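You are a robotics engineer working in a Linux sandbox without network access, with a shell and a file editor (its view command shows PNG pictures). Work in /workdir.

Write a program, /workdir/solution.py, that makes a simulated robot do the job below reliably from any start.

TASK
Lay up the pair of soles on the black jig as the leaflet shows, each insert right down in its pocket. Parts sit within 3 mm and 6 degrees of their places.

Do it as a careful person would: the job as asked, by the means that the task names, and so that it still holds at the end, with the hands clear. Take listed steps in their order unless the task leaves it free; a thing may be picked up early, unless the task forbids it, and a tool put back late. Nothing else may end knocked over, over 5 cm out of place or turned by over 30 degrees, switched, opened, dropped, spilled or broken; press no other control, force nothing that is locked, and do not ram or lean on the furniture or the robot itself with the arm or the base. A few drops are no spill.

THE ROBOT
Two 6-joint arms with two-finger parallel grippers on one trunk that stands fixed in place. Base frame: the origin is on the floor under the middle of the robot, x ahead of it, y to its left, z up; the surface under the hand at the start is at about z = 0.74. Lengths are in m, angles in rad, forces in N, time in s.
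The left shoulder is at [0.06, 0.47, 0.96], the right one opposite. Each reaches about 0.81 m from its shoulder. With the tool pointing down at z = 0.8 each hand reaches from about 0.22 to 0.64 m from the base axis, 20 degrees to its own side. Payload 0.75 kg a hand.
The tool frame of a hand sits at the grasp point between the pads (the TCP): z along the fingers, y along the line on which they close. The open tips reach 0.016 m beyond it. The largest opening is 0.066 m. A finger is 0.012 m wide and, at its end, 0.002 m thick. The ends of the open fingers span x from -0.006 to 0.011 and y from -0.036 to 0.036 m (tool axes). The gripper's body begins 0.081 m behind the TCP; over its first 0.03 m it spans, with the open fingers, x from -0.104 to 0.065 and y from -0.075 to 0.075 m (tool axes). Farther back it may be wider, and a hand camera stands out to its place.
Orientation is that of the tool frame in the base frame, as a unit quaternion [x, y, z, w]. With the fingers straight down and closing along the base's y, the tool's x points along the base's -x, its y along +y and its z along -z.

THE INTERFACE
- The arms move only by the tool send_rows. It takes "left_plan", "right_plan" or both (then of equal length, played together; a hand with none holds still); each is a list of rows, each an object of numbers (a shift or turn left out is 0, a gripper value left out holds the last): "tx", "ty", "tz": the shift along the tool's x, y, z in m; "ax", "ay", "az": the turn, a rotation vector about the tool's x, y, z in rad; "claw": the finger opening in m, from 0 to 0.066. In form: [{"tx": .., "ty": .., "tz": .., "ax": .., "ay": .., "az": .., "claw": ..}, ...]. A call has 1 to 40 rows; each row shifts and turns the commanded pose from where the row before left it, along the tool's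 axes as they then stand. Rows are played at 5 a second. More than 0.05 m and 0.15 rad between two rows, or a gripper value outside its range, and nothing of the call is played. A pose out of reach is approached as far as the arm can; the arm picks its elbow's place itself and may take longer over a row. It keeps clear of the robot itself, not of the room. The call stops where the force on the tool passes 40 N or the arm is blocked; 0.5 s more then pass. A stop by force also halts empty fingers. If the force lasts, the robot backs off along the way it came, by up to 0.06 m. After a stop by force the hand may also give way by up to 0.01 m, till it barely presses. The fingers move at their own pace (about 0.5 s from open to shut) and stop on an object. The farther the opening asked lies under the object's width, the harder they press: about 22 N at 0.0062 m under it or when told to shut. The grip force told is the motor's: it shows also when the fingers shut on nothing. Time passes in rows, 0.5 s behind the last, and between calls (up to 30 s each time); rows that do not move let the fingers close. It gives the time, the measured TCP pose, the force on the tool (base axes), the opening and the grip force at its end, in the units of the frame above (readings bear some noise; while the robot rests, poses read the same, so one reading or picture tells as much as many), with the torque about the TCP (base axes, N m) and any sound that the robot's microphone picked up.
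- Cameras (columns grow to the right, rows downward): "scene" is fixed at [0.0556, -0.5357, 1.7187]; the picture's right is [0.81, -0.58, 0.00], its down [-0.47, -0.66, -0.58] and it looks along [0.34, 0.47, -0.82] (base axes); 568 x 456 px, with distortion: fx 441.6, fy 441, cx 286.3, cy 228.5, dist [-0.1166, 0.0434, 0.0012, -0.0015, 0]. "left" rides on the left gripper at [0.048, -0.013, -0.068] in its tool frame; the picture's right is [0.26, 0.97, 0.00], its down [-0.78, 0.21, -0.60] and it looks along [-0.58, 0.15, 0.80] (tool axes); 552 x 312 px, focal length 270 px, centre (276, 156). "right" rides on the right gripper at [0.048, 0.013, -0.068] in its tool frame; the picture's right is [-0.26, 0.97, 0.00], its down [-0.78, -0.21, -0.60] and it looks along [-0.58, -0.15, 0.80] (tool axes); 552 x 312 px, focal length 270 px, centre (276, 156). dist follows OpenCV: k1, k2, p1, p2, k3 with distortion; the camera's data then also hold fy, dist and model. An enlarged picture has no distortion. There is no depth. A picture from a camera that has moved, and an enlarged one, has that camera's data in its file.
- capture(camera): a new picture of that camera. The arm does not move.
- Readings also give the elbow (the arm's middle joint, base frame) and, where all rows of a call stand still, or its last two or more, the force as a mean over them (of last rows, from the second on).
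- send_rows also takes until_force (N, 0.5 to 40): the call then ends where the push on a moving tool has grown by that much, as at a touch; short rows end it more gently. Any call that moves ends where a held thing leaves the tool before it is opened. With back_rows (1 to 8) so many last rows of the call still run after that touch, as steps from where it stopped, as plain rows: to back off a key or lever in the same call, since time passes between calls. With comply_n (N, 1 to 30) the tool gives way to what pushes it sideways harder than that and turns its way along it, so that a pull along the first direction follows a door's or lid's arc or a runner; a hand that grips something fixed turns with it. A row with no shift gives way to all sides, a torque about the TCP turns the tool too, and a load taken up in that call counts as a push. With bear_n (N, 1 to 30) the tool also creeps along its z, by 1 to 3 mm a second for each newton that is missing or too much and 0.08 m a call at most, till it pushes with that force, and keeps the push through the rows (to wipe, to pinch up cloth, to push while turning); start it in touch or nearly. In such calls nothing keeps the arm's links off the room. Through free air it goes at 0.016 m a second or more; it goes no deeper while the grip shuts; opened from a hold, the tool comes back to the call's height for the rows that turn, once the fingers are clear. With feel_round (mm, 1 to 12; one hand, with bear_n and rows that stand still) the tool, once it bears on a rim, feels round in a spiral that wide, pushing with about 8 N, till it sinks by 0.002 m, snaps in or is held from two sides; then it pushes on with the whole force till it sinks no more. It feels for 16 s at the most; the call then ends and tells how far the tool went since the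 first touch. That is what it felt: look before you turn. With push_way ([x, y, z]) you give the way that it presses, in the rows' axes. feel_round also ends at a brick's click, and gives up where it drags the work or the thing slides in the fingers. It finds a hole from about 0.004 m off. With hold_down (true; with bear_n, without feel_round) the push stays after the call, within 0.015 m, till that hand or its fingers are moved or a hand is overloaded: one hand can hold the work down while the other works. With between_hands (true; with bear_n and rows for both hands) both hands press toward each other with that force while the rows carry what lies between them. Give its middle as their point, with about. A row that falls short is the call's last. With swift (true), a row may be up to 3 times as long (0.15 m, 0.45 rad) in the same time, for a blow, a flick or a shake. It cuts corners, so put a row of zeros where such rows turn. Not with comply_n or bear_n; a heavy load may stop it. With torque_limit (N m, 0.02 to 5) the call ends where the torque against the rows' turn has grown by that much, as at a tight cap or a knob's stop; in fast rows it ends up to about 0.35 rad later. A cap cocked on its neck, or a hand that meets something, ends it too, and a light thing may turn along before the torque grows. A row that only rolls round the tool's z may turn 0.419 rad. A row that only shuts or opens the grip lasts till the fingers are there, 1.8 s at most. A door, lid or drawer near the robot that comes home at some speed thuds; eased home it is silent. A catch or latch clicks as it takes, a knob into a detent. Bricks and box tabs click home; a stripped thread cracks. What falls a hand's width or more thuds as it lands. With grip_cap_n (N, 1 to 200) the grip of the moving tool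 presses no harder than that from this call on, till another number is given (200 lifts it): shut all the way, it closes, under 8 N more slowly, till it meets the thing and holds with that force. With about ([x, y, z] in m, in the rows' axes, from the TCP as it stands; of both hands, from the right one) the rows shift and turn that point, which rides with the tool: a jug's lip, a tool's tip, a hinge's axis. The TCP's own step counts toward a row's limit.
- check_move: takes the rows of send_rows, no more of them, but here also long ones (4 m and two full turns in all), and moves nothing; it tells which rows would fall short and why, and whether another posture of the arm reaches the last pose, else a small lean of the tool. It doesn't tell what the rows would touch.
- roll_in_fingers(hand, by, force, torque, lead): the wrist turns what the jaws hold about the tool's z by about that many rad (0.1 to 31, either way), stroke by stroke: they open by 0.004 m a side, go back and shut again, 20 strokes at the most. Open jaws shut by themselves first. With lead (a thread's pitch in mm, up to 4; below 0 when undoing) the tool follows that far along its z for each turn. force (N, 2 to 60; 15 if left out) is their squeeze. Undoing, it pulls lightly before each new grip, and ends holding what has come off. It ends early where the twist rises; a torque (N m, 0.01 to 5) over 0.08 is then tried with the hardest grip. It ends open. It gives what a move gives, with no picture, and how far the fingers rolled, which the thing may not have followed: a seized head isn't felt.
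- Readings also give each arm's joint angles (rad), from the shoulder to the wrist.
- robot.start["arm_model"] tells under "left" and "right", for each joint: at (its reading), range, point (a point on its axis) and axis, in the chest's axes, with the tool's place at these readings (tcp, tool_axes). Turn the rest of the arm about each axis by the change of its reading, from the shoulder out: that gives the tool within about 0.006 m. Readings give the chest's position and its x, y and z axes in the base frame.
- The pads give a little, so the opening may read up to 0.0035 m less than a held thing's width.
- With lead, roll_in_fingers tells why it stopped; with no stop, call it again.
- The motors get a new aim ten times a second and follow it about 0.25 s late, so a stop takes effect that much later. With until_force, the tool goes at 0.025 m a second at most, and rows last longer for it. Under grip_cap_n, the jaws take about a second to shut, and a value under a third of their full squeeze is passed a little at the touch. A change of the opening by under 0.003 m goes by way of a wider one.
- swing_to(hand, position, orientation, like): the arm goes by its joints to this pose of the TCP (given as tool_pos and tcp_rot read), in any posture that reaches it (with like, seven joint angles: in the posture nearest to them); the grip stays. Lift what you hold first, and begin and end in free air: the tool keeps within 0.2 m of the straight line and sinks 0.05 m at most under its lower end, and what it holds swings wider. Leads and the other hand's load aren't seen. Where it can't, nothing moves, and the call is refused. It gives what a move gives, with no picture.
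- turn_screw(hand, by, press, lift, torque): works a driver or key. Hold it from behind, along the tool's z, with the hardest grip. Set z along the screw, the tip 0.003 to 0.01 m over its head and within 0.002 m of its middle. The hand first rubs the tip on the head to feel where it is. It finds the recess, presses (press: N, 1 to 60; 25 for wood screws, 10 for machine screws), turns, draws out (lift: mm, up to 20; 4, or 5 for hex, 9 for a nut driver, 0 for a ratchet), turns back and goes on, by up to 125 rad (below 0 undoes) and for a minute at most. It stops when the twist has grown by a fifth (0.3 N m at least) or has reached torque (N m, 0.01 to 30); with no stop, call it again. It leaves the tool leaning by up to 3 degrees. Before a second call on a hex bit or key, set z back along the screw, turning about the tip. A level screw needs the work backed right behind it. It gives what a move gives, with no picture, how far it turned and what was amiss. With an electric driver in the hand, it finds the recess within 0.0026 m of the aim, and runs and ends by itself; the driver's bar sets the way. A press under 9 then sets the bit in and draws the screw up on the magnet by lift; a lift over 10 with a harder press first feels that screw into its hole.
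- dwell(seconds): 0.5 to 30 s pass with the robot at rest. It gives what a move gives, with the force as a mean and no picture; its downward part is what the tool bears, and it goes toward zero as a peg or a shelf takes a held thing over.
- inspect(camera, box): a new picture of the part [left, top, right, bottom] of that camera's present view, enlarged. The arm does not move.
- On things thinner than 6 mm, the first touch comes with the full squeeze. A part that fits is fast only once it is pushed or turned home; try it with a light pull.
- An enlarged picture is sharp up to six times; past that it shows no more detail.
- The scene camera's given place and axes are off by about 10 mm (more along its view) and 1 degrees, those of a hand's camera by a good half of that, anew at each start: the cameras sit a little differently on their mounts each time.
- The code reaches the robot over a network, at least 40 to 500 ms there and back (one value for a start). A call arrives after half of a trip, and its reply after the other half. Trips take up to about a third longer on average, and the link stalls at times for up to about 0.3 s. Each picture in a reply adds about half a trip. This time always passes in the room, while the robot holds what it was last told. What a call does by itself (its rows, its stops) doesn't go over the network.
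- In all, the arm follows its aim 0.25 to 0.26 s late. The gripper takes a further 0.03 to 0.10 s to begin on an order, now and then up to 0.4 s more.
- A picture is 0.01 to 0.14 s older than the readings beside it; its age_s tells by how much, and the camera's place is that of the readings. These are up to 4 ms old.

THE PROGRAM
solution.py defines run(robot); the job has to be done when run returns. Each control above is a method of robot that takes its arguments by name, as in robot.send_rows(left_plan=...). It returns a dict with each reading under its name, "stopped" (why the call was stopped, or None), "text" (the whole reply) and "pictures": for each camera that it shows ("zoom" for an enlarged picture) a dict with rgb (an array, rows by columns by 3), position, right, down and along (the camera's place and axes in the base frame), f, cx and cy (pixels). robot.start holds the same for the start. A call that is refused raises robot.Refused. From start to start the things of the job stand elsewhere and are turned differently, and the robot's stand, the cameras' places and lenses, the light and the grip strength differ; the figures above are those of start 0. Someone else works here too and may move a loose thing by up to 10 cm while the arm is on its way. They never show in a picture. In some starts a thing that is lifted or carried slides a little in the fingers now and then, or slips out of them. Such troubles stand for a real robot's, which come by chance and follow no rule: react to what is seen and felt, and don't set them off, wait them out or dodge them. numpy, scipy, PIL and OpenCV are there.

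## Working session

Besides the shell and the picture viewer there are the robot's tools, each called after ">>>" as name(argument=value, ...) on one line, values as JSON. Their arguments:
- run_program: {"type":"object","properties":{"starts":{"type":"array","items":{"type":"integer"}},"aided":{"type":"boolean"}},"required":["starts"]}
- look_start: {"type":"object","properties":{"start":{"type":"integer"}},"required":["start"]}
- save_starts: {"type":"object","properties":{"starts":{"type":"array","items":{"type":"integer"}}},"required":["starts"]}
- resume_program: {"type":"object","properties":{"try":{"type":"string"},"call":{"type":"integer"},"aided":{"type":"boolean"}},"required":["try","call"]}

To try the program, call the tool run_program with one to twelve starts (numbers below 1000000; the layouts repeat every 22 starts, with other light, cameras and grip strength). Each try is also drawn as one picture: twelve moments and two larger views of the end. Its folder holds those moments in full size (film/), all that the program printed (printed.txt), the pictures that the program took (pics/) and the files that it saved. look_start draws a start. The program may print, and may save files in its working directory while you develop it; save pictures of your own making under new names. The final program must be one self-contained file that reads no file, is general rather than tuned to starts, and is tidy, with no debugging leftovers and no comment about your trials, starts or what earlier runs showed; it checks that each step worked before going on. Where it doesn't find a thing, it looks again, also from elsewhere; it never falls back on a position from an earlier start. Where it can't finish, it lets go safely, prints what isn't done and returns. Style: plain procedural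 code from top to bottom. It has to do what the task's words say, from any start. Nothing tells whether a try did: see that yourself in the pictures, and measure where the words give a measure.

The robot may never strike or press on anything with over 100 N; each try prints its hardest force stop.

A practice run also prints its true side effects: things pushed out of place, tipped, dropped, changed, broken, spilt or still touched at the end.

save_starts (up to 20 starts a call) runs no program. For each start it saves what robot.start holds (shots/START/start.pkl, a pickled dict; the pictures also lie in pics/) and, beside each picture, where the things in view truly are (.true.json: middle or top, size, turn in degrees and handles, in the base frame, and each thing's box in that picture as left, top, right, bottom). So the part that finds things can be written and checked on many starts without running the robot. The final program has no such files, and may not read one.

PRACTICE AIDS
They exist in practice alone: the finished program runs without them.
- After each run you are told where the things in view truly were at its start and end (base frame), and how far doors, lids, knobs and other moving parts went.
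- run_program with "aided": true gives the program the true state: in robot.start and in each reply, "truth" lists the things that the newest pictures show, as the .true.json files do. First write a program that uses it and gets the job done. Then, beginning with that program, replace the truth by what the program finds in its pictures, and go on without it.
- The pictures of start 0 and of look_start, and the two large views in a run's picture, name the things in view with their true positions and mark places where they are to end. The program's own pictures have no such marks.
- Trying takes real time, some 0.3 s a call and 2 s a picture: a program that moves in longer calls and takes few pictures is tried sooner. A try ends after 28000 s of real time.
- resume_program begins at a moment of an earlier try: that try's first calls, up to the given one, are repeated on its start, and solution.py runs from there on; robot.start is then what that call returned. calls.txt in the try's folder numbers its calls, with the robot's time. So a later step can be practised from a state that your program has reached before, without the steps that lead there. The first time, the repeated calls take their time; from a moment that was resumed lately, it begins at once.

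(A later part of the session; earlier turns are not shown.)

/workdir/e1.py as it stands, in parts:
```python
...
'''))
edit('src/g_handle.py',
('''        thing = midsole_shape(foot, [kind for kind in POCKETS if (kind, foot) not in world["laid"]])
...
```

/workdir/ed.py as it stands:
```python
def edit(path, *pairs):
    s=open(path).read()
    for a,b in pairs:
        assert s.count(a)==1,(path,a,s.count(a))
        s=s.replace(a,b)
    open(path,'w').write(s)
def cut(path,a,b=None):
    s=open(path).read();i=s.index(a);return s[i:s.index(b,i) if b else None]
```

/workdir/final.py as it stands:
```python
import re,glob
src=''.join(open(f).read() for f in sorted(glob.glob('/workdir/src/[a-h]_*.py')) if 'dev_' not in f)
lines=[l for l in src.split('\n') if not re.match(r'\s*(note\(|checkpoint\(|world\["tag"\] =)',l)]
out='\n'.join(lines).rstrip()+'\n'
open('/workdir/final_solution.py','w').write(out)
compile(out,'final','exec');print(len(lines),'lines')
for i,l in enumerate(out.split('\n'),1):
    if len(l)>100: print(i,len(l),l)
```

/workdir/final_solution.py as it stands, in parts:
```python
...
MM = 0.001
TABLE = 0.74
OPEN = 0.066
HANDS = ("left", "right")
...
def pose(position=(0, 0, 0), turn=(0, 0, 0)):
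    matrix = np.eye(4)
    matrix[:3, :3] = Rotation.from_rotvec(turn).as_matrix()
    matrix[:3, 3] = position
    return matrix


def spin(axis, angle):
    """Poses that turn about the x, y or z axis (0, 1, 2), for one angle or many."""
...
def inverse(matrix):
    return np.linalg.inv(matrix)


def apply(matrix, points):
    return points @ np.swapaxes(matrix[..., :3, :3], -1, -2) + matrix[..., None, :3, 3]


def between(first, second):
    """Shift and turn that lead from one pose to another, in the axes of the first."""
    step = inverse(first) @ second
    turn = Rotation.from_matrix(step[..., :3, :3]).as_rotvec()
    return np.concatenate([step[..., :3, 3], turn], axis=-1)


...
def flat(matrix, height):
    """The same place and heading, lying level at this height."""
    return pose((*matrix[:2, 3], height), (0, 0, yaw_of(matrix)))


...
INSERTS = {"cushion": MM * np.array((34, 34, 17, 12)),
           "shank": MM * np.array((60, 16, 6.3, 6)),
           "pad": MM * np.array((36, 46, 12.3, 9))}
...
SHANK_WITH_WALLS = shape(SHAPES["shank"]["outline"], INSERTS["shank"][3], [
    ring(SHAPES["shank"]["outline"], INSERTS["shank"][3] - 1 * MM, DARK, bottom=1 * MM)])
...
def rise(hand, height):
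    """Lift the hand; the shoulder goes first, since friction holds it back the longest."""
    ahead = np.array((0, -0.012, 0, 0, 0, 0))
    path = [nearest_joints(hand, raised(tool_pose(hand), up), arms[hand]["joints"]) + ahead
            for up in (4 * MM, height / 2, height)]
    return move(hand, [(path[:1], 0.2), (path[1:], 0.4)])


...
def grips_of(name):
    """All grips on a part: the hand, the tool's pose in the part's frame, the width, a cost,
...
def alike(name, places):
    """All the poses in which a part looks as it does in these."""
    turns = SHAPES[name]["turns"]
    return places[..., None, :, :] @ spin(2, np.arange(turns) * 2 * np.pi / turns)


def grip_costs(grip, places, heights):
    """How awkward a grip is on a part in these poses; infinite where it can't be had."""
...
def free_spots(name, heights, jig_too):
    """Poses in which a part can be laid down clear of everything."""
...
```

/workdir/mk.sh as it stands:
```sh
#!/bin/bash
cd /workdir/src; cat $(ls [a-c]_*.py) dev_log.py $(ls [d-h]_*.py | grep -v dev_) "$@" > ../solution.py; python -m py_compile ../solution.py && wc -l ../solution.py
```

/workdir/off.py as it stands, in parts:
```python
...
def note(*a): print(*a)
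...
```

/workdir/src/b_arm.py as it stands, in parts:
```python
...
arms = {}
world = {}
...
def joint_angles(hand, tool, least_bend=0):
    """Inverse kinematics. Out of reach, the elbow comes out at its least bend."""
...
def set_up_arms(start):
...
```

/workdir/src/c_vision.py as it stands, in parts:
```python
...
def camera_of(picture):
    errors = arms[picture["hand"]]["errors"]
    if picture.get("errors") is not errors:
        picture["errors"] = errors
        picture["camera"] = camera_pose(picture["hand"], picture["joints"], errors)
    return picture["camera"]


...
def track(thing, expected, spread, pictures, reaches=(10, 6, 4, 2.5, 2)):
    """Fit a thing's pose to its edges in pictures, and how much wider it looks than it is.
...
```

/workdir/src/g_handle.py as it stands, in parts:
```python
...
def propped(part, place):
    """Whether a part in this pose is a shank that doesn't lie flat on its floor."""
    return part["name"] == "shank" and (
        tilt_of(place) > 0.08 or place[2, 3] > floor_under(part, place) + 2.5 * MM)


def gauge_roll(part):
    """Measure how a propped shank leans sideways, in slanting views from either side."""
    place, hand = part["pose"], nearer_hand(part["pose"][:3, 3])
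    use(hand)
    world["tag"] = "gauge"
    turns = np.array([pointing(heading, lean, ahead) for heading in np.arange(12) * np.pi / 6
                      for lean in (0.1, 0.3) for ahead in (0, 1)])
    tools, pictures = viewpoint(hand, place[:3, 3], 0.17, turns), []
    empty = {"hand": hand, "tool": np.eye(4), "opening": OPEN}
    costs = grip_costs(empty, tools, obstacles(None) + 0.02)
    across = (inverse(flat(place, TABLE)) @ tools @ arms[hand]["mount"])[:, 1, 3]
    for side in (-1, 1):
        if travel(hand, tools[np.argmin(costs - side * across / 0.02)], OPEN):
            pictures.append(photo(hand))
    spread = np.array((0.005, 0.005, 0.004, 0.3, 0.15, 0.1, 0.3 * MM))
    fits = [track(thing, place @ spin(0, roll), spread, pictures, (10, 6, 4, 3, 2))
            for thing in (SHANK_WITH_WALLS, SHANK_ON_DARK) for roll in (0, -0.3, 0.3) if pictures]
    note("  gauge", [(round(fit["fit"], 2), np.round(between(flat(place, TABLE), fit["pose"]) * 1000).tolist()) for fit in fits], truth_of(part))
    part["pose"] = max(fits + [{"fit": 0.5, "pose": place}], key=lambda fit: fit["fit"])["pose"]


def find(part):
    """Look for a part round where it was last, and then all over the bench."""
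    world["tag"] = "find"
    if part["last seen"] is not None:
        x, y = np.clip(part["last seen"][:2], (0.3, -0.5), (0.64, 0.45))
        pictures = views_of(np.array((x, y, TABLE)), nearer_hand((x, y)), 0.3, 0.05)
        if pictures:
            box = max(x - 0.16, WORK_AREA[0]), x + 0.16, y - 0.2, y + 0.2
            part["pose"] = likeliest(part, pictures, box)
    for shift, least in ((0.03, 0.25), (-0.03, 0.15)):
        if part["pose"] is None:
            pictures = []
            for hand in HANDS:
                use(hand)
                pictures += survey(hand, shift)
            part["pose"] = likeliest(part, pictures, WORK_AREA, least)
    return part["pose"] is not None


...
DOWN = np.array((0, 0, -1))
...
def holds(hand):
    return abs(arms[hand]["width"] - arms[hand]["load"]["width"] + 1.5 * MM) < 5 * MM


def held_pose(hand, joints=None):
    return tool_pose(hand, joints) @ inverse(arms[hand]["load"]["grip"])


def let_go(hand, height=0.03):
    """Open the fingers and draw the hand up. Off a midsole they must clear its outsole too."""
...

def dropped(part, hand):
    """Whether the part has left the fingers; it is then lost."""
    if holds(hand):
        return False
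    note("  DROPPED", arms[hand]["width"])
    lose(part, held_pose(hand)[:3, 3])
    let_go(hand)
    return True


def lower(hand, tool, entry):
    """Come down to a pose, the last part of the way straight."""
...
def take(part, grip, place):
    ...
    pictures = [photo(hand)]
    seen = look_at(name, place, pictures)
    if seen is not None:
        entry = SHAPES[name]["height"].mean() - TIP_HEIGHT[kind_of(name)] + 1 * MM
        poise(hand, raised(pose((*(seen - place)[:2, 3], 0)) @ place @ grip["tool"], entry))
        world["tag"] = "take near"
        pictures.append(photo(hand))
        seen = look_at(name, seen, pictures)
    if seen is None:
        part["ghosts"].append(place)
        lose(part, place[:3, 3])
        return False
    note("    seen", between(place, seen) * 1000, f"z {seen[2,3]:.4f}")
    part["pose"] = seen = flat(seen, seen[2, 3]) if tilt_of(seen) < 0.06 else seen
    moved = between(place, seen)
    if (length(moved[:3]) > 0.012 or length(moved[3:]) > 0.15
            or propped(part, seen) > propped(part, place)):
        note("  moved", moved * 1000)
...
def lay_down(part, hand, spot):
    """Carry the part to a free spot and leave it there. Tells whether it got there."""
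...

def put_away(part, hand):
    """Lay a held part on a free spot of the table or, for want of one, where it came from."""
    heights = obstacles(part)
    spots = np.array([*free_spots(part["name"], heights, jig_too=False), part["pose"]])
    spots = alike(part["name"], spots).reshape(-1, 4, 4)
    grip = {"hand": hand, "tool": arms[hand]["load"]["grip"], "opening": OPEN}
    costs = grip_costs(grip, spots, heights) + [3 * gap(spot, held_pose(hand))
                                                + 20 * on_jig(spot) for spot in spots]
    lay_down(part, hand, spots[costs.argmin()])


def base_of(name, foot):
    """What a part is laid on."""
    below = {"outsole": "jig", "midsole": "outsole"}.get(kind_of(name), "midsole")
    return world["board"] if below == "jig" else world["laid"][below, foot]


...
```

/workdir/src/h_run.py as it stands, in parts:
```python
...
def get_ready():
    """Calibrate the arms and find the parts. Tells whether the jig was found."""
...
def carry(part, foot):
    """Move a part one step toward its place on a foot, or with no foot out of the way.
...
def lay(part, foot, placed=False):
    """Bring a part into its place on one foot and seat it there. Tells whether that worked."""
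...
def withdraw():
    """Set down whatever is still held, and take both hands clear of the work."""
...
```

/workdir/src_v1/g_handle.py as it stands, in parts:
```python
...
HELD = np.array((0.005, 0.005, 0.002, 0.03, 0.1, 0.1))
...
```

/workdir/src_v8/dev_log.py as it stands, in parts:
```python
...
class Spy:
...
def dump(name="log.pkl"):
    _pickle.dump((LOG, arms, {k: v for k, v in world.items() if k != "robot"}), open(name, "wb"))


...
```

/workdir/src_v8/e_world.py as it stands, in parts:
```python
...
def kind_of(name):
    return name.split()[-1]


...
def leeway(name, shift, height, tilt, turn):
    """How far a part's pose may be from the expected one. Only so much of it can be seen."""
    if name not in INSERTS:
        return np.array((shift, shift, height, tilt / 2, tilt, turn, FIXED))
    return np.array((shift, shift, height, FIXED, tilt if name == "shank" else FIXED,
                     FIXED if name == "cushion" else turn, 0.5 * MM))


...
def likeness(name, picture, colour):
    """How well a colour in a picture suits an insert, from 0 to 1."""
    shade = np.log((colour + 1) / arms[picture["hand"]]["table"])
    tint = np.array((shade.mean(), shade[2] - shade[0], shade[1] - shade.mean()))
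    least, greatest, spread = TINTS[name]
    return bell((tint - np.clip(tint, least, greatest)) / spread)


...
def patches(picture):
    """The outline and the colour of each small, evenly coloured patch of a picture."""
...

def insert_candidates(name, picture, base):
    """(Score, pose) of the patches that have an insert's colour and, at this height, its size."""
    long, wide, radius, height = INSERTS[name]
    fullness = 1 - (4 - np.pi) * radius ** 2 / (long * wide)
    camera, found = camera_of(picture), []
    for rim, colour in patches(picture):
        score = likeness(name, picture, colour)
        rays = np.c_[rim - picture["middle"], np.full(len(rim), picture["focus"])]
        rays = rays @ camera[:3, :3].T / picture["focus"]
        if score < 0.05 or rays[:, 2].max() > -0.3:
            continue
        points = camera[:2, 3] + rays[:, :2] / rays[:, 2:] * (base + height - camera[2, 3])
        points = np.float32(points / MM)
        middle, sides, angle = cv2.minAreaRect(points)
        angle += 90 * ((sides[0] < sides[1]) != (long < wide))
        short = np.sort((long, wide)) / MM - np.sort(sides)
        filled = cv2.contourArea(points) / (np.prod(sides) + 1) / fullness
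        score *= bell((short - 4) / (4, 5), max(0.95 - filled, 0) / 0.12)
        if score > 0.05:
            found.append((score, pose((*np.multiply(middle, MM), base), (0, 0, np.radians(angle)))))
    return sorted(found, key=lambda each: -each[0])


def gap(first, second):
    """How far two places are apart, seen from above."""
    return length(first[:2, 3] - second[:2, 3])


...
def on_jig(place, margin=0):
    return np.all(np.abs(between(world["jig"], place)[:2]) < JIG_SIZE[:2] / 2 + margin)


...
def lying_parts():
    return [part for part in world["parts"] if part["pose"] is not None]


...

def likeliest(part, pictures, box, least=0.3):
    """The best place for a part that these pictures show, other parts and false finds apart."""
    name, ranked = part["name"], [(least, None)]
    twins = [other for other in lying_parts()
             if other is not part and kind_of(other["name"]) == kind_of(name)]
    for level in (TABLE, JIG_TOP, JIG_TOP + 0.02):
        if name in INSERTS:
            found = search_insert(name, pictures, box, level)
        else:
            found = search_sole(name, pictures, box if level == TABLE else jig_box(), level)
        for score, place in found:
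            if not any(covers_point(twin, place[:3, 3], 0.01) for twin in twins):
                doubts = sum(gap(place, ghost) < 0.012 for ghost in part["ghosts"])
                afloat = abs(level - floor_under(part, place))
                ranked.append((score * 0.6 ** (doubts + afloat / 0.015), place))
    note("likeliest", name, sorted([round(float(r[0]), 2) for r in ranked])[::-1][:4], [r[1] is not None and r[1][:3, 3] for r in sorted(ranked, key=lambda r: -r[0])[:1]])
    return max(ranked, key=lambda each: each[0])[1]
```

View /workdir/runs/032_start52/film.png

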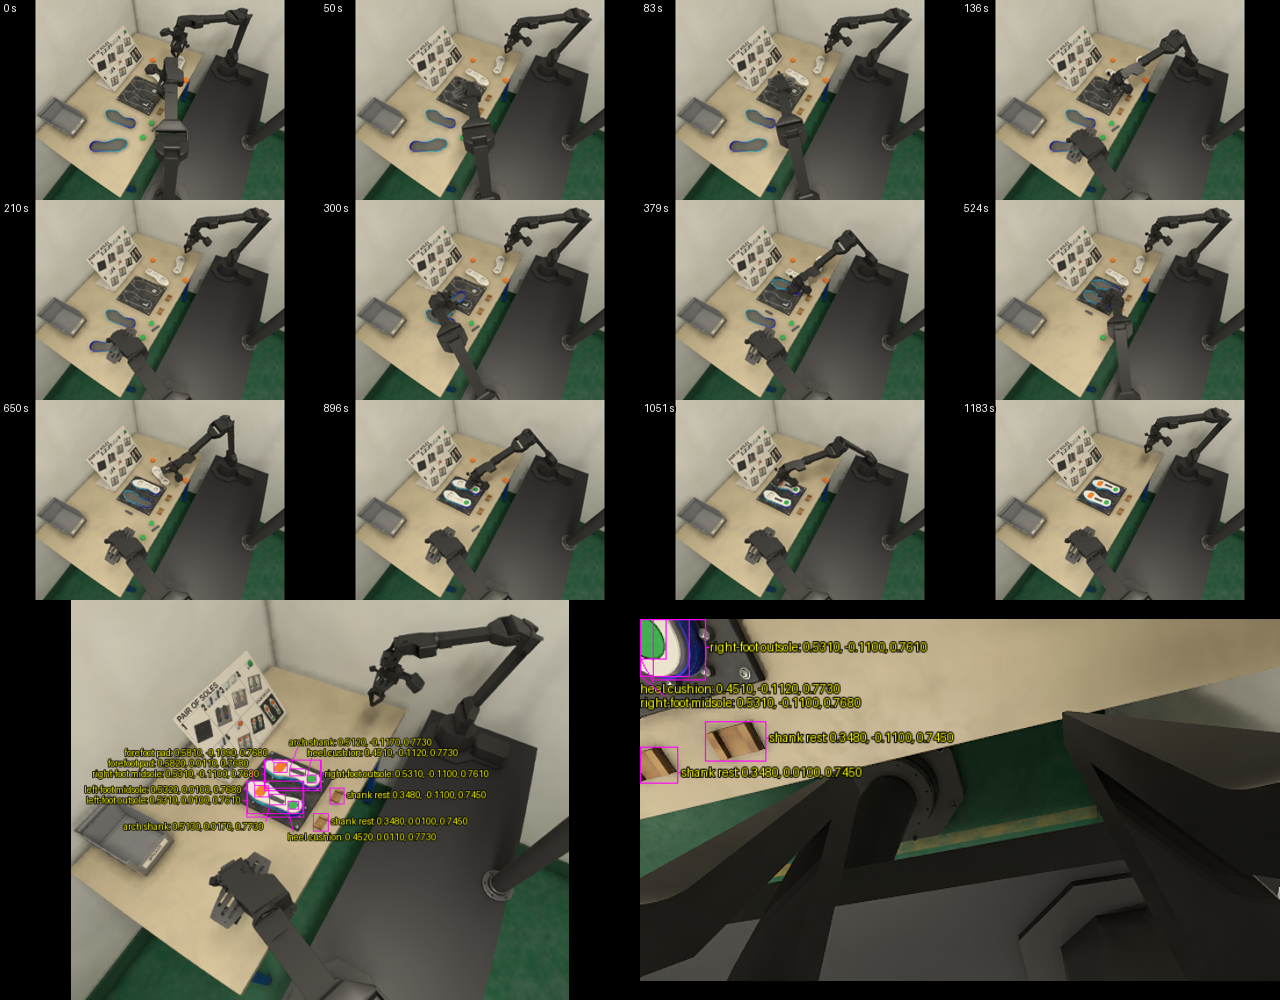

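```bash
cd /workdir && cat > e2.py <<'E'
from ed import *
edit('src/e_world.py',
('''def insert_candidates(name, picture, base):
''','''def on_plane(picture, pixels, plane):
    """Where pixels lie in the x-y plane of a pose, in mm; None if they show it at too low a slant."""
    camera = inverse(plane) @ camera_of(picture)
    rays = np.c_[(pixels - picture["middle"]) / picture["focus"], np.ones(len(pixels))]
    rays = rays @ camera[:3, :3].T
    if rays[:, 2].max() < -0.3:
        return np.float32((camera[:2, 3] - rays[:, :2] / rays[:, 2:] * camera[2, 3]) / MM)


def insert_candidates(name, picture, base):
'''),
('''    camera, found = camera_of(picture), []
    for rim, colour in patches(picture):
        score = likeness(name, picture, colour)
        rays = np.c_[rim - picture["middle"], np.full(len(rim), picture["focus"])]
        rays = rays @ camera[:3, :3].T / picture["focus"]
        if score < 0.05 or rays[:, 2].max() > -0.3:
            continue
        points = camera[:2, 3] + rays[:, :2] / rays[:, 2:] * (base + height - camera[2, 3])
        points = np.float32(points / MM)
''','''    top, found = pose((0, 0, base + height)), []
    for rim, colour in patches(picture):
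        score = likeness(name, picture, colour)
        points = on_plane(picture, rim, top) if score > 0.05 else None
        if points is None:
            continue
'''),
('''def likeliest(part, pictures, box, least=0.3):
    """The best place for a part that these pictures show, other parts and false finds apart."""
    name, ranked = part["name"], [(least, None)]
    twins = [other for other in lying_parts()
             if other is not part and kind_of(other["name"]) == kind_of(name)]
''','''def twins_of(part):
    return [other for other in lying_parts()
            if other is not part and kind_of(other["name"]) == kind_of(part["name"])]


def likeliest(part, pictures, box, least=0.3):
    """The best place for a part that these pictures show, other parts and false finds apart."""
    name, ranked = part["name"], [(least, None)]
'''),
('''for twin in twins):''','''for twin in twins_of(part)):'''))
s=open('src/g_handle.py').read()
a=s.index('    spread = np.array((0.005, 0.005, 0.004, 0.3, 0.15, 0.1, 0.3 * MM))'); b=s.index('def find(part):')
s=s[:a]+'''    top = place @ pose((0, 0, INSERTS["shank"][3]))
    widths = [face_width(picture, top) for picture in pictures]
    if len(widths) == 2 and all(widths):
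        cameras = apply(inverse(top), np.array([camera_of(each)[:3, 3] for each in pictures]))
        slant = np.diff(cameras[:, 1] / cameras[:, 2]).item()
        place = place @ spin(0, (widths[0] - widths[1]) / (14 * MM) * slant / (slant ** 2 + 0.3))
        fit = track(SHANK_WITH_WALLS, place, leeway("shank", 0.005, 0.004, 0.15, 0.1), pictures)
        part["pose"] = fit["pose"] if fit["fit"] > 0.55 else place
        note("  gauge", widths, slant, fit["fit"], np.round(between(flat(place, TABLE), part["pose"]) * 1000), truth_of(part))


'''+s[b:]
open('src/g_handle.py','w').write(s)
edit('src/g_handle.py',
('''def gauge_roll(part):
    """Measure how a propped shank leans sideways, in slanting views from either side."""''',
'''def face_width(picture, top):
    """How wide a shank's top face looks, taken to lie in the x-y plane of this pose; 0 if unseen."""
    widths = []
    for rim, _ in patches(picture):
        points = on_plane(picture, rim, top)
        if points is not None and np.all(np.abs(points) < (42, 20)) and np.ptp(points[:, 0]) > 45:
            widths.append(MM * cv2.contourArea(points) / np.ptp(points[:, 0]))
    return np.median([width for width in widths if width > 3 * MM] or 0)


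def gauge_roll(part):
    """Measure how a propped shank leans sideways: it looks wider from the side that it faces."""'''),
('''def dropped(part, hand):
    """Whether the part has left the fingers; it is then lost."""
    if holds(hand):
        return False
    note("  DROPPED", arms[hand]["width"])
''','''def on_edge(hand):
    """Whether the hand holds an insert by its faces."""
    name = arms[hand]["load"]["name"]
    return name in INSERTS and abs(arms[hand]["width"] + 1 * MM - INSERTS[name][3]) < 2.5 * MM


def handy_spot(part, hand, tool):
    """A free spot of the table for a part with this grip, or else the place where it came from."""
    heights = obstacles(part)
    spots = np.array([*free_spots(part["name"], heights, jig_too=False), part["pose"]])
    spots = alike(part["name"], spots).reshape(-1, 4, 4)
    grip = {"hand": hand, "tool": tool, "opening": min(arms[hand]["width"] + 0.02, OPEN)}
    costs = grip_costs(grip, spots, heights) + [3 * gap(spot, held_pose(hand))
                                                + 20 * on_jig(spot) for spot in spots]
    return spots[costs.argmin()]


def dropped(part, hand):
    """Whether the part has left the fingers or turned on its edge in them; it is then lost.

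    On its edge it is let go just over the table, leaning so that it comes to lie flat."""
    if holds(hand):
        return False
    note("  DROPPED", arms[hand]["width"])
    if on_edge(hand):
        load = arms[hand]["load"]
        lean = 0.45 * np.cross(load["grip"][:3, 1], DOWN)
        tool = pose((0, 0, load["width"] / 2 + 4 * MM), lean) @ load["grip"]
        travel(hand, handy_spot(part, hand, tool) @ tool)
'''),
('''    if seen is None:
        part["ghosts"].append(place)''','''    if seen is None or any(gap(twin["pose"], seen) < 6 * MM for twin in twins_of(part)):
        part["ghosts"].append(place)'''),
('''    if holds(hand):
        rise(hand, 0.03)
    if not holds(hand):
        note("  NOT HELD", arm["width"])
        let_go(hand)
        return False
    part["failed"] = []
    return True
''','''    if holds(hand):
        rise(hand, 0.03)
    if not holds(hand) and not on_edge(hand):
        note("  NOT HELD", arm["width"])
        let_go(hand)
        return False
    part["failed"] = []
    return not dropped(part, hand)
'''),
('''            put_away(part, hand)
''','''            lay_down(part, hand, handy_spot(part, hand, load["grip"]))
'''))
cut('src/g_handle.py','def put_away(part, hand):','def base_of(name, foot):')
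E
python e2.py && sed -n '/^def lay_down/,/^def seat_of/p' src/g_handle.py && cat > t60.py <<'E'
from off import *
D=pickle.load(open('tmp/gauge.pkl','rb'))
true={0:0,1:0,2:.33,3:-.29,4:0,5:0,6:0,7:0,8:0,9:0,10:-.33,11:0,12:0,13:0,14:-.29}
def use(h): pass
def obstacles(p): return None
def truth_of(p): return ''
def travel(*a): return True
for i,r in true.items():
    d=D[i]; arms.update(d['arms'])
    for p in d['pics']: p.pop('errors',None)
    it=iter(d['pics'])
    def photo(h): return next(it)
    _g=grip_costs
    def obstacles(p): return np.full((310,670),TABLE)
    world['ground']=obstacles(0)
    part={'pose':d['pose'],'name':'shank'}
    print(i,r,d['truth']['foot_top_z'],end=' '); gauge_roll(part); print()
E
python t60.py | grep . | sed 's/np.float64//g' | cut -c1-200
```

```text
def lay_down(part, hand, spot):
    """Carry the part to a free spot and leave it there. Tells whether it got there."""
    load = arms[hand]["load"]
    travel(hand, raised(spot, 0.045) @ load["grip"])
    if dropped(part, hand):
        return False
    world["tag"] = "lay"
    weigh_grip(hand)
    if poise(hand, raised(spot, 2 * MM) @ load["grip"]):
        home_in(hand, raised(spot, 2 * MM) @ load["grip"])
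    for _ in range(2):
        height = held_pose(hand)[2, 3] - spot[2, 3]
        if height > 1 * MM and holds(hand):
            glide(hand, DOWN * (min(height, 6 * MM) + 1 * MM))
    if dropped(part, hand):
        return False
    note("  laid", between(spot, held_pose(hand)) * 1000)
    part["pose"] = flat(held_pose(hand), spot[2, 3])
    let_go(hand)
    return True


def put_away(part, hand):
    """Lay a held part on a free spot of the table or, for want of one, where it came from."""
    heights = obstacles(part)
    spots = np.array([*free_spots(part["name"], heights, jig_too=False), part["pose"]])
    spots = alike(part["name"], spots).reshape(-1, 4, 4)
    grip = {"hand": hand, "tool": arms[hand]["load"]["grip"], "opening": OPEN}
    costs = grip_costs(grip, spots, heights) + [3 * gap(spot, held_pose(hand))
                                                + 20 * on_jig(spot) for spot in spots]
    lay_down(part, hand, spots[costs.argmin()])


def base_of(name, foot):
    """What a part is laid on."""
    below = {"outsole": "jig", "midsole": "outsole"}.get(kind_of(name), "midsole")
    return world["board"] if below == "jig" else world["laid"][below, foot]


def seat_of(name, foot):
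0 0 [0.75, 0.759] Traceback (most recent call last):
  File "/workdir/t60.py", line 17, in <module>
    print(i,r,d['truth']['foot_top_z'],end=' '); gauge_roll(part); print()
                                                 ~~~~~~~~~~^^^^^^
  File "/workdir/src/g_handle.py", line 72, in gauge_roll
    costs = grip_costs(empty, tools, obstacles(None) + 0.02)
                                     ~~~~~~~~~^^^^^^
  File "/workdir/src/f_plan.py", line 252, in obstacles
    return np.maximum(relief(part), world["clutter"])
                      ~~~~~~^^^^^^
  File "/workdir/src/e_world.py", line 217, in relief
    for part in lying_parts():
                ~~~~~~~~~~~^^
  File "/workdir/src/e_world.py", line 189, in lying_parts
    return [part for part in world["parts"] if part["pose"] is not None]
                             ~~~~~^^^^^^^^^
KeyError: 'parts'
```

```bash
cd /workdir && cat ed.py && python - <<'E'
s=open('src/g_handle.py').read()
a=s.index('def put_away(part, hand):'); b=s.index('def base_of(name, foot):')
open('src/g_handle.py','w').write(s[:a]+s[b:])
E
cat > t60.py <<'E'
import off
from off import *
D=pickle.load(open('tmp/gauge.pkl','rb'))
true={0:0,1:0,2:.33,3:-.29,4:0,5:0,6:0,7:0,8:0,9:0,10:-.33,11:0,12:0,13:0,14:-.29}
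off.use=lambda h:0; off.truth_of=lambda p:''; off.travel=lambda *a:True; off.obstacles=lambda p:np.full((310,670),TABLE)
world['ground']=off.obstacles(0)
for i,r in true.items():
    d=D[i]; arms.update(d['arms'])
    for p in d['pics']: p.pop('errors',None)
    it=iter(d['pics']); off.photo=lambda h: next(it)
    part={'pose':d['pose'],'name':'shank'}
    print(i,r,d['truth']['foot_top_z'],end=' '); gauge_roll(part); print()
E
python t60.py | grep . | sed 's/np.float64//g' | cut -c1-200
```

```text
def edit(path, *pairs):
    s=open(path).read()
    for a,b in pairs:
        assert s.count(a)==1,(path,a,s.count(a))
        s=s.replace(a,b)
    open(path,'w').write(s)
def cut(path,a,b=None):
    s=open(path).read();i=s.index(a);return s[i:s.index(b,i) if b else None]
0 0 [0.75, 0.759]   gauge [np.float32(0.009448623), np.float32(0.009587532)] 2.005849244717861 0.46875 [  0.   0.  11.  -5. 110.   0.] 
1 0 [0.752, 0.758]   gauge [np.float32(0.009889857), np.float32(0.01085333)] 0.6128944198358426 0.3958333333333333 [  0.  -0.  15. -62.   0.  -0.] 
2 0.33 [0.739, 0.758]   gauge [np.float32(0.01280025), np.float32(0.0062344465)] 1.75950535584872 0.625 [  1.   0.   4. 244. 100.  38.] 
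3 -0.29 [0.738, 0.766]   gauge [np.float32(0.0052963058), np.float32(0.013511295)] 1.7208801625183545 0.625 [   1.   -1.    8. -308.  310.   39.] 
4 0 [0.74, 0.746] 
5 0 [0.74, 0.746]   gauge [np.float32(0.010779705), np.float32(0.0094732195)] 1.6556500574953796 0.71875 [ -0.   1.  -2.  -4. -15.   0.] 
6 0 [0.74, 0.746]   gauge [np.float32(0.011966928), np.float32(0.008828886)] 1.7438222876875793 0.78125 [ -0.   1.  -1. -29. -28. -26.] 
7 0 [0.752, 0.758]   gauge [np.float32(0.011322721), np.float32(0.011450222)] 0.9176566496835814 0.2916666666666667 [  0.  -0.  11. -12.  91.   1.] 
8 0 [0.752, 0.758]   gauge [np.float32(0.009129876), np.float32(0.010625003)] 0.7300866838792912 0.22916666666666666 [  0.  -0.  17. -94.  79.   4.] 
9 0 [0.752, 0.758]   gauge [np.float32(0.009150258), np.float32(0.010644454)] 0.7413363270340994 0.3125 [  0.  -0.  16. -95.  76.   4.] 
10 -0.33 [0.739, 0.758]   gauge [np.float32(0.0050155492), np.float32(0.012754636)] 2.0204527556921144 0.6770833333333334 [   0.   -1.    5. -253. -132.  -32.] 
11 0 [0.74, 0.746] 
12 0 [0.752, 0.758]   gauge [np.float32(0.011037109), np.float32(0.011008848)] 0.4515383537524506 0.1875 [   0.    0.   11.   -1. -123.   -0.] 
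13 0 [0.752, 0.758]   gauge [np.float32(0.011665354), np.float32(0.010073839)] 1.7118139962422867 0.3645833333333333 [-0.  0. 15. 60. -0. -0.] 
14 -0.29 [0.738, 0.766]   gauge [np.float32(0.0053369403), np.float32(0.013164295)] 1.9142323584345442 0.7291666666666666 [   1.   -1.    9. -267.  294.   44.] 
```

```bash
cd /workdir && cat > src/x14.py <<'E'


def run(robot):
    world.clear()
    world.update(robot=Spy(robot), laid={})
    set_up_arms(robot.start)
    global gauge_roll
    good = gauge_roll
    def bad(part):
        part["pose"] = part["pose"] @ spin(0, 0.42 * part["sign"])
    try:
        get_ready()
        for part in [p for p in world["parts"] if p["name"] == "shank"]:
            for trial in range(4):
                if part["pose"] is None and not find(part):
                    note("LOST"); break
                note("TRIAL", trial, truth_of(part))
                if propped(part, part["pose"]) and trial == 0:
                    good(part)
                gauge_roll = lambda part: 0
                if trial < 3:
                    part["pose"] = (part["pose"] if trial == 0 else flat(part["pose"], part["pose"][2, 3])) @ spin(0, 0.4 * (-1) ** trial)
                carry(part, None)
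    finally:
        withdraw()
        dump()
E
./mk.sh x14.py; python final.py
```

```text
1959 ../solution.py
1854 lines
769 102     """Where pixels lie in the x-y plane of a pose, in mm; None if they show it at too low a slant."""
1265 101     """How wide a shank's top face looks, taken to lie in the x-y plane of this pose; 0 if unseen."""
```

>>> run_program(starts=[47,53,50], aided=true)

```text
start 47: the program ran to its end; ended at 441 s after 166 calls; force stops 0; side effects: none; picture: runs/033_start47/film.png
truly, at the start (base frame, m): left-foot outsole middle [0.552, 0.177, 0.749], turned 2.0 degrees; left-foot midsole middle [0.512, -0.269, 0.752], turned 167.0 degrees; heel cushion middle [0.338, 0.151, 0.746], turned 73.0 degrees; arch shank middle [0.547, -0.057, 0.755], turned 154.0 degrees; forefoot pad middle [0.351, -0.287, 0.744], turned -16.0 degrees; right-foot outsole middle [0.481, 0.395, 0.749], turned 176.0 degrees; right-foot midsole middle [0.637, -0.4, 0.752], turned -177.0 degrees; heel cushion middle [0.421, 0.301, 0.746], turned -29.0 degrees; arch shank middle [0.344, -0.252, 0.749], turned -39.0 degrees; forefoot pad middle [0.364, -0.371, 0.744], turned 172.0 degrees; shank rest middle [0.348, -0.11, 0.745], turned -90.0 degrees; shank rest middle [0.348, 0.01, 0.745], turned -90.0 degrees
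truly, at the end (base frame, m): left-foot outsole middle [0.552, 0.177, 0.749], turned 2.0 degrees; left-foot midsole middle [0.561, -0.24, 0.752], turned 165.0 degrees; heel cushion middle [0.338, 0.151, 0.746], turned 73.0 degrees; arch shank middle [0.549, -0.051, 0.755], turned 161.0 degrees; forefoot pad middle [0.351, -0.287, 0.744], turned -16.0 degrees; right-foot outsole middle [0.481, 0.395, 0.749], turned 176.0 degrees; right-foot midsole middle [0.637, -0.4, 0.752], turned -177.0 degrees; heel cushion middle [0.421, 0.301, 0.746], turned -29.0 degrees; arch shank middle [0.366, -0.214, 0.743], turned 17.0 degrees; forefoot pad middle [0.364, -0.371, 0.744], turned 172.0 degrees; shank rest middle [0.348, -0.11, 0.745], turned -90.0 degrees; shank rest middle [0.348, 0.01, 0.745], turned -90.0 degrees

start 53: the program ran to its end; ended at 400 s after 148 calls; force stops 0; side effects: none; picture: runs/033_start53/film.png
truly, at the start (base frame, m): left-foot outsole middle [0.529, 0.145, 0.749], turned 0.0 degrees; left-foot midsole middle [0.604, -0.24, 0.752], turned 169.0 degrees; heel cushion middle [0.424, 0.286, 0.746], turned -2.0 degrees; arch shank middle [0.485, -0.05, 0.755], turned 46.0 degrees; forefoot pad middle [0.363, -0.269, 0.744], turned -172.0 degrees; right-foot outsole middle [0.56, 0.376, 0.749], turned 98.0 degrees; right-foot midsole middle [0.605, -0.428, 0.752], turned -137.0 degrees; heel cushion middle [0.344, 0.083, 0.746], turned -21.0 degrees; arch shank middle [0.332, -0.097, 0.752], turned 42.0 degrees; forefoot pad middle [0.376, -0.371, 0.744], turned -22.0 degrees; shank rest middle [0.348, 0.01, 0.745], turned -90.0 degrees; shank rest middle [0.343, -0.069, 0.745], turned -90.0 degrees
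truly, at the end (base frame, m): left-foot outsole middle [0.529, 0.145, 0.749], turned 0.0 degrees; left-foot midsole middle [0.604, -0.24, 0.752], turned 169.0 degrees; heel cushion middle [0.424, 0.286, 0.746], turned -2.0 degrees; arch shank middle [0.492, -0.054, 0.755], turned 49.0 degrees; forefoot pad middle [0.363, -0.269, 0.744], turned -172.0 degrees; right-foot outsole middle [0.56, 0.376, 0.749], turned 98.0 degrees; right-foot midsole middle [0.605, -0.428, 0.752], turned -137.0 degrees; heel cushion middle [0.344, 0.083, 0.746], turned -21.0 degrees; arch shank middle [0.337, -0.113, 0.743], turned 20.0 degrees; forefoot pad middle [0.376, -0.371, 0.744], turned -22.0 degrees; shank rest middle [0.344, -0.072, 0.745], turned -86.0 degrees; shank rest middle [0.348, 0.01, 0.745], turned -90.0 degrees

start 50: the program ran to its end; ended at 444 s after 180 calls; force stops 0; side effects: none; picture: runs/033_start50/film.png
truly, at the start (base frame, m): left-foot outsole middle [0.468, 0.16, 0.749], turned 0.0 degrees; left-foot midsole middle [0.413, -0.216, 0.752], turned -1.0 degrees; heel cushion middle [0.318, 0.154, 0.746], turned -176.0 degrees; arch shank middle [0.285, 0.07, 0.743], turned 166.0 degrees; forefoot pad middle [0.496, -0.386, 0.744], turned -110.0 degrees; right-foot outsole middle [0.539, 0.291, 0.749], turned 8.0 degrees; right-foot midsole middle [0.4, -0.418, 0.752], turned -94.0 degrees; heel cushion middle [0.314, 0.229, 0.746], turned -92.0 degrees; arch shank middle [0.421, -0.005, 0.755], turned -94.0 degrees; forefoot pad middle [0.304, -0.349, 0.744], turned 99.0 degrees; shank rest middle [0.298, 0.01, 0.745], turned -90.0 degrees
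truly, at the end (base frame, m): left-foot outsole middle [0.468, 0.16, 0.749], turned 0.0 degrees; left-foot midsole middle [0.413, -0.216, 0.752], turned -1.0 degrees; heel cushion middle [0.318, 0.154, 0.746], turned -176.0 degrees; arch shank middle [0.283, 0.06, 0.743], turned 171.0 degrees; forefoot pad middle [0.496, -0.386, 0.744], turned -110.0 degrees; right-foot outsole middle [0.539, 0.291, 0.749], turned 8.0 degrees; right-foot midsole middle [0.4, -0.418, 0.752], turned -94.0 degrees; heel cushion middle [0.314, 0.229, 0.746], turned -92.0 degrees; arch shank middle [0.392, -0.007, 0.755], turned -35.0 degrees; forefoot pad middle [0.304, -0.349, 0.744], turned 99.0 degrees; shank rest middle [0.298, -0.11, 0.745], turned -90.0 degrees; shank rest middle [0.298, 0.01, 0.745], turned -90.0 degrees
```

```bash
cd /workdir && for s in 47 53 50; do echo == $s; awk '/ready/{f=1} f' runs/033_start$s/notes.txt | sed 's/np.float[0-9]*//g' | grep -vE "  look" | cut -c1-190; done
```

```text
== 47
188.1 CHECKPOINT 69 ready
188.1 TRIAL 0 {'centre': [0.547, -0.057, 0.755], 'yaw': 154.0, 'tilt': 0, 'foot_top_z': [0.752, 0.758]}
188.1 plan shank left cost 12.9 take 6.4 hold -15 0.00 lean 0.70 False [0.37 0.08 0.74] -2.62
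237.4     seen [-1.7369 -1.5154  1.914   0.0097 40.6399  2.7427] z 0.7544
247.9   down [-0.3417  0.1303  0.1892]
249.4   gripped [-0.417  -0.2357  0.3482] width 0.0 of 16.0
249.4   NOT HELD 0.0
253.1 TRIAL 1 {'centre': [0.545, -0.061, 0.755], 'yaw': 163.0, 'tilt': 0, 'foot_top_z': [0.752, 0.758]}
253.1 plan shank left cost 9.2 take 3.1 hold -7 0.00 lean 0.70 False [0.37 0.08 0.74] 0.52
263.4     seen [  0.9638  -4.0635  -3.3239   2.6259 -68.3599 159.8979] z 0.7529
263.4   moved [  0.9638  -4.0635  -3.3239   2.6259 -68.3599 159.8979]
263.4 TRIAL 2 {'centre': [0.545, -0.061, 0.755], 'yaw': 163.0, 'tilt': 0, 'foot_top_z': [0.752, 0.758]}
263.4 plan shank right cost 9.8 take 5.0 hold 0 0.00 lean 0.30 False [ 0.55 -0.22  0.74] 0.0
280.5     seen [ 1.5515  1.9738 -2.2177  0.0175 -2.0068 -3.2899] z 0.7516
292.7   down [-0.1982  0.7189  1.6549]
294.2   gripped [0.98   1.7568 1.1385] width 0.0 of 16.0
294.2   NOT HELD 0.0
298.6 TRIAL 3 {'centre': [0.549, -0.051, 0.755], 'yaw': 161.0, 'tilt': 0, 'foot_top_z': [0.752, 0.758]}
298.6 plan shank right cost 12.1 take 6.9 hold 7 0.00 lean 0.42 False [ 0.55 -0.22  0.74] 0.0
308.9     seen [  0.6552  10.6155  -6.7842   1.5243  51.4017 -20.1918] z 0.7495
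308.9   moved [  0.6552  10.6155  -6.7842   1.5243  51.4017 -20.1918]
308.9 TRIAL 0 {'centre': [0.344, -0.252, 0.749], 'yaw': -39.0, 'tilt': 21, 'foot_top_z': [0.739, 0.758]}
308.9 plan shank right cost 11.0 take 6.2 hold 0 0.00 lean 0.52 False [ 0.37 -0.22  0.74] -2.88
324.9     seen [  1.1201   3.185    3.0121  -2.1225 120.2299 -20.0918] z 0.7440
335.8   down [ 1.3002  1.0602 -0.3706]
337.4   gripped [ 2.0127  1.7495 -0.3786] width 15.1 of 16.0
344.0   held fit 1.00 seen 0.50 [ 0.3536 -2.3612  0.0165 -0.      1.3455 -1.2086]
354.1   laid [ 0.0267  0.2547 -0.3564  0.2272 -0.4397  1.8231]
357.8 TRIAL 1 {'centre': [0.366, -0.214, 0.743], 'yaw': 17.0, 'tilt': 0, 'foot_top_z': [0.74, 0.746]}
357.8 plan shank right cost 10.8 take 6.2 hold 0 0.00 lean 0.52 False [ 0.37 -0.22  0.74] -2.88
368.1     seen [  0.1523  -1.2184  -1.6469   0.1351 -21.8588   9.3123] z 0.7390
380.3   down [-1.2328 -0.4651  2.004 ]
382.4   blocked [ 1.2328  0.4651 -2.004 ]
382.4 TRIAL 2 {'centre': [0.366, -0.214, 0.743], 'yaw': 17.0, 'tilt': 0, 'foot_top_z': [0.74, 0.746]}
382.4 plan shank right cost 12.4 take 7.8 hold 0 0.00 lean 0.52 False [ 0.37 -0.22  0.74] -2.88
392.2     seen [-0.0705  3.8447 -3.5627 -0.1469 22.5608  3.9184] z 0.7372
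404.1   down [-1.0509  0.1305  3.1908]
406.4   blocked [ 1.0509 -0.1305 -3.1908]
406.4 TRIAL 3 {'centre': [0.366, -0.214, 0.743], 'yaw': 17.0, 'tilt': 0, 'foot_top_z': [0.74, 0.746]}
406.4 plan shank right cost 15.2 take 10.6 hold 0 0.00 lean 0.42 False [ 0.37 -0.22  0.74] -2.88
420.6     seen [  0.0514   0.0292  -0.4317  -0.032  -24.1016 -16.845 ] z 0.7368
432.9   down [-0.6885  0.2143  3.5784]
435.2   blocked [ 0.6885 -0.2143 -3.5784]
== 53
175.3 CHECKPOINT 68 ready
175.3 TRIAL 0 {'centre': [0.485, -0.05, 0.755], 'yaw': 46.0, 'tilt': 0, 'foot_top_z': [0.752, 0.758]}
175.3 plan shank right cost 11.3 take 6.2 hold 0 0.00 lean 0.52 False [ 0.43 -0.22  0.74] 3.14
211.3     seen [ -0.2024   2.5579   1.1932   0.1757 -22.428  -10.1387] z 0.7541
219.3   down [-0.0458 -2.2832  0.46  ]
229.8   down [-0.0087  0.9547  0.4407]
231.2   gripped [ 1.0684 -0.7845 -0.7101] width 0.2 of 16.0
231.2   NOT HELD 0.0002
235.4 TRIAL 1 {'centre': [0.476, -0.041, 0.755], 'yaw': 42.0, 'tilt': 0, 'foot_top_z': [0.752, 0.758]}
235.4 plan shank right cost 9.8 take 3.1 hold 0 0.00 lean 0.52 False [ 0.35 -0.16  0.74] 2.36
257.1     seen [ -0.5253   8.9542   1.2527   3.4301 102.6643 -52.6444] z 0.7518
268.7   down [0.0738 0.4184 1.2632]
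270.1   gripped [-2.8293  2.7708 -3.3974] width 0.0 of 16.0
270.1   NOT HELD 0.0
273.5 TRIAL 2 {'centre': [0.495, -0.058, 0.755], 'yaw': 54.0, 'tilt': 0, 'foot_top_z': [0.752, 0.758]}
273.5 plan shank right cost 13.7 take 6.6 hold 7 0.00 lean 0.52 False [ 0.35 -0.16  0.74] 2.36
294.9     seen [  3.9058 -19.5435  10.3458 -13.3473 211.7514 223.1667] z 0.7537
294.9   moved [  3.9058 -19.5435  10.3458 -13.3473 211.7514 223.1667]
294.9 TRIAL 3 {'centre': [0.495, -0.058, 0.755], 'yaw': 54.0, 'tilt': 0, 'foot_top_z': [0.752, 0.758]}
294.9 plan shank right cost 6.1 take 0.0 hold -20 0.00 lean 0.30 False [ 0.43 -0.22  0.74] 3.14
307.9     seen [-4.072   0.1332 -3.6138  2.6204 80.4981 34.869 ] z 0.7509
319.2   down [ 0.109  -0.3781  0.3322]
320.6   gripped [ 0.0426 -1.1603 -0.9361] width 0.0 of 16.0
320.6   NOT HELD 0.0
324.0 TRIAL 0 {'centre': [0.332, -0.097, 0.752], 'yaw': 42.0, 'tilt': 24, 'foot_top_z': [0.738, 0.766]}
324.0 plan shank right cost 10.9 take 6.2 hold 0 0.00 lean 0.52 False [ 0.35 -0.12  0.74] -2.09
339.4     seen [  0.6715  -3.2107  10.4805 -14.5365 337.9729  96.9649] z 0.7509
339.4   moved [  0.6715  -3.2107  10.4805 -14.5365 337.9729  96.9649]
339.4 TRIAL 1 {'centre': [0.332, -0.097, 0.752], 'yaw': 42.0, 'tilt': 24, 'foot_top_z': [0.738, 0.766]}
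339.4 plan shank right cost 4.6 take 0.0 hold 0 0.00 lean 0.42 False [ 0.35 -0.12  0.74] -2.09
351.8     seen [  -0.2351    0.6274   -2.9228   -9.0787 -221.7712   83.5059] z 0.7480
351.8   moved [  -0.2351    0.6274   -2.9228   -9.0787 -221.7712   83.5059]
351.8 TRIAL 2 {'centre': [0.332, -0.097, 0.752], 'yaw': 42.0, 'tilt': 24, 'foot_top_z': [0.738, 0.766]}
351.8 plan shank right cost 4.6 take 0.0 hold 0 0.00 lean 0.42 False [ 0.35 -0.12  0.74] -2.09
364.6     seen [   0.9812    2.8046   -4.8584    6.7897   18.148  -313.1952] z 0.7446
364.6   moved [   0.9812    2.8046   -4.8584    6.7897   18.148  -313.1952]
364.6 TRIAL 3 {'centre': [0.332, -0.097, 0.752], 'yaw': 42.0, 'tilt': 24, 'foot_top_z': [0.738, 0.766]}
364.6 plan shank right cost 4.6 take 0.0 hold 0 0.00 lean 0.42 False [ 0.35 -0.12  0.74] -2.09
376.0     seen [-0.6573 -1.2236 -2.6424 -2.9188 46.3366 29.0689] z 0.7418
389.8   down [1.7274 2.5182 2.2983]
392.0   blocked [-1.7274 -2.5182 -2.2983]
== 50
165.1 CHECKPOINT 68 ready
165.1 TRIAL 0 {'centre': [0.421, -0.005, 0.755], 'yaw': -94.0, 'tilt': 0, 'foot_top_z': [0.752, 0.758]}
165.1 plan shank left cost 11.8 take 6.2 hold 0 0.00 lean 0.61 False [0.61 0.18 0.74] -1.31
217.8     seen [  0.2489  -1.9788  -2.296   -0.021  -22.5196  -4.8449] z 0.7507
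227.3   down [ 0.8441 -0.0528  2.2907]
229.4   blocked [-0.8441  0.0528 -2.2907]
229.4 TRIAL 1 {'centre': [0.421, -0.005, 0.755], 'yaw': -94.0, 'tilt': 0, 'foot_top_z': [0.752, 0.758]}
229.4 plan shank right cost 14.1 take 8.2 hold 0 0.00 lean 0.52 False [ 0.59 -0.22  0.74] 0.0
257.3     seen [  0.1768  -0.4175   0.8138   0.1653  16.5593 -10.9173] z 0.7512
267.0   down [ 0.0634 -1.3687  1.3308]
268.3   gripped [ 0.5453 -2.4397 -3.756 ] width 0.1 of 16.0
268.3   NOT HELD 0.0001
271.8 TRIAL 2 {'centre': [0.391, -0.005, 0.755], 'yaw': -44.0, 'tilt': 0, 'foot_top_z': [0.752, 0.758]}
271.8 plan shank left cost 13.2 take 7.4 hold -7 0.00 lean 0.52 False [0.61 0.18 0.74] -1.31
298.3     seen [   4.0874  -26.7495  -14.4619  -19.6741 -297.693   812.1585] z 0.7483
298.3   moved [   4.0874  -26.7495  -14.4619  -19.6741 -297.693   812.1585]
298.3 TRIAL 3 {'centre': [0.391, -0.005, 0.755], 'yaw': -44.0, 'tilt': 0, 'foot_top_z': [0.752, 0.758]}
298.3 plan shank left cost 16.9 take 10.3 hold -20 0.00 lean 0.42 False [0.39 0.24 0.74] 2.88
309.8     seen [  1.0998   0.1101   4.1966  -0.0522 -29.8476   0.6709] z 0.7521
319.9   down [0.3337 0.4334 0.7646]
321.1   gripped [3.3001 1.6093 0.3679] width 0.0 of 16.0
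321.1   NOT HELD 0.0
325.3 TRIAL 0 {'centre': [0.285, 0.07, 0.743], 'yaw': 166.0, 'tilt': 0, 'foot_top_z': [0.74, 0.746]}
325.3 plan shank left cost 11.0 take 6.2 hold 0 0.00 lean 0.52 False [0.31 0.1  0.74] 3.14
339.8     seen [ 1.0891  1.8643 -1.8974 -0.0107  2.9565  2.8362] z 0.7390
349.8   down [-0.8196  0.4473  2.3084]
351.9   blocked [ 0.8196 -0.4473 -2.3084]
351.9 TRIAL 1 {'centre': [0.285, 0.07, 0.743], 'yaw': 166.0, 'tilt': 0, 'foot_top_z': [0.74, 0.746]}
351.9 plan shank left cost 12.6 take 7.8 hold 0 0.00 lean 0.30 False [0.31 0.1  0.74] 3.14
363.6     seen [-0.2327 -3.492  -1.5436  0.078  10.3539 -4.9666] z 0.7389
373.1   down [ 0.0424 -0.1773  2.241 ]
375.2   blocked [-0.0424  0.1773 -2.241 ]
375.2 TRIAL 2 {'centre': [0.285, 0.07, 0.743], 'yaw': 166.0, 'tilt': 0, 'foot_top_z': [0.74, 0.746]}
375.2 plan shank left cost 13.0 take 7.8 hold 7 0.00 lean 0.52 False [0.31 0.1  0.74] 3.14
385.8     seen [ 0.3294  3.542  -0.5974 -0.0561  3.1194  8.0736] z 0.7397
395.8   down [-1.5914  1.3453  1.3868]
408.2   down [-0.284   0.4697  1.4656]
409.5   gripped [ 0.5135 -0.1642  0.8795] width 0.0 of 16.0
409.5   NOT HELD 0.0
412.8 TRIAL 3 {'centre': [0.283, 0.06, 0.743], 'yaw': 171.0, 'tilt': 0, 'foot_top_z': [0.74, 0.746]}
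412.8 plan shank left cost 11.7 take 6.6 hold -7 0.00 lean 0.52 False [0.31 0.1  0.74] 3.14
423.4     seen [-1.1428  9.4405 -4.7094  0.0157 15.6066 76.8256] z 0.7391
433.6   down [-0.2772 -0.0029  2.1683]
435.6   blocked [ 0.2772  0.0029 -2.1683]
```

```bash
cd /workdir && awk '$2>1150 && $2<1190' runs/032_start47/calls.txt; python - <<'E'
from ed import *
edit('src/e_world.py',('''in mm; None if they show it at too low a slant."""''','''in mm; None if that is too far off."""'''))
edit('src/g_handle.py',('''"""How wide a shank's top face looks, taken to lie in the x-y plane of this pose; 0 if unseen."""''','''"""How wide a shank's top face looks in the x-y plane of this pose; 0 if it isn't seen."""'''))
E
cat > src/x15.py <<'E'


def resume(robot, path):
    spy = Spy(robot)
    a, w = _pickle.load(open(path, 'rb'))
    arms.update(a); world.update(w); world["robot"] = spy
    for hand in HANDS:
        tool = pose(robot.start[hand + "_tool_pos"], Rotation.from_quat(robot.start[hand + "_tcp_rot"]).as_rotvec())
        arms[hand]["joints"] = arms[hand]["aim"] = joint_angles(hand, tool)
        arms[hand]["width"] = robot.start[hand + "_width"]
    return spy
def run(robot):
    resume(robot, '/workdir/runs/032_start47/state494.pkl')
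    part = min([p for p in world["parts"] if p["name"] == "shank"], key=lambda p: p["pose"][0, 3])
    grip = [g for g in grips_of("shank") if g["hand"] == "right" and abs(g["hold"][1][0] + 0.015) < 1e-4 and abs(np.arccos(-g["tool"][2, 2]) - 0.3) < 0.01][0]
    arms["right"]["load"] = {"name": "shank", "width": grip["width"], "grip": grip["tool"]}
    world["busy"] = "right"
    try:
        photo("right")
        note("width", arms["right"]["width"], truth_of(dict(part, pose=held_pose("right"))))
        if not on_edge("right"):
            return
        dropped(part, "right")
        note("found", find(part), truth_of(part))
        note("laid", lay(part, "right"), truth_of(part))
    finally:
        dump()
E
./mk.sh x15.py
```

```text
504 1151.4 s send_rows
505 1151.8 s capture
506 1155.0 s send_rows
507 1155.4 s capture
508 1157.4 s send_rows
509 1159.1 s send_rows
510 1160.7 s send_rows
511 1162.2 s send_rows
512 1163.8 s send_rows
513 1165.3 s send_rows
514 1167.5 s send_rows
515 1176.5 s send_rows
516 1178.5 s send_rows
517 1180.0 s send_rows
518 1181.9 s send_rows
1960 ../solution.py
```

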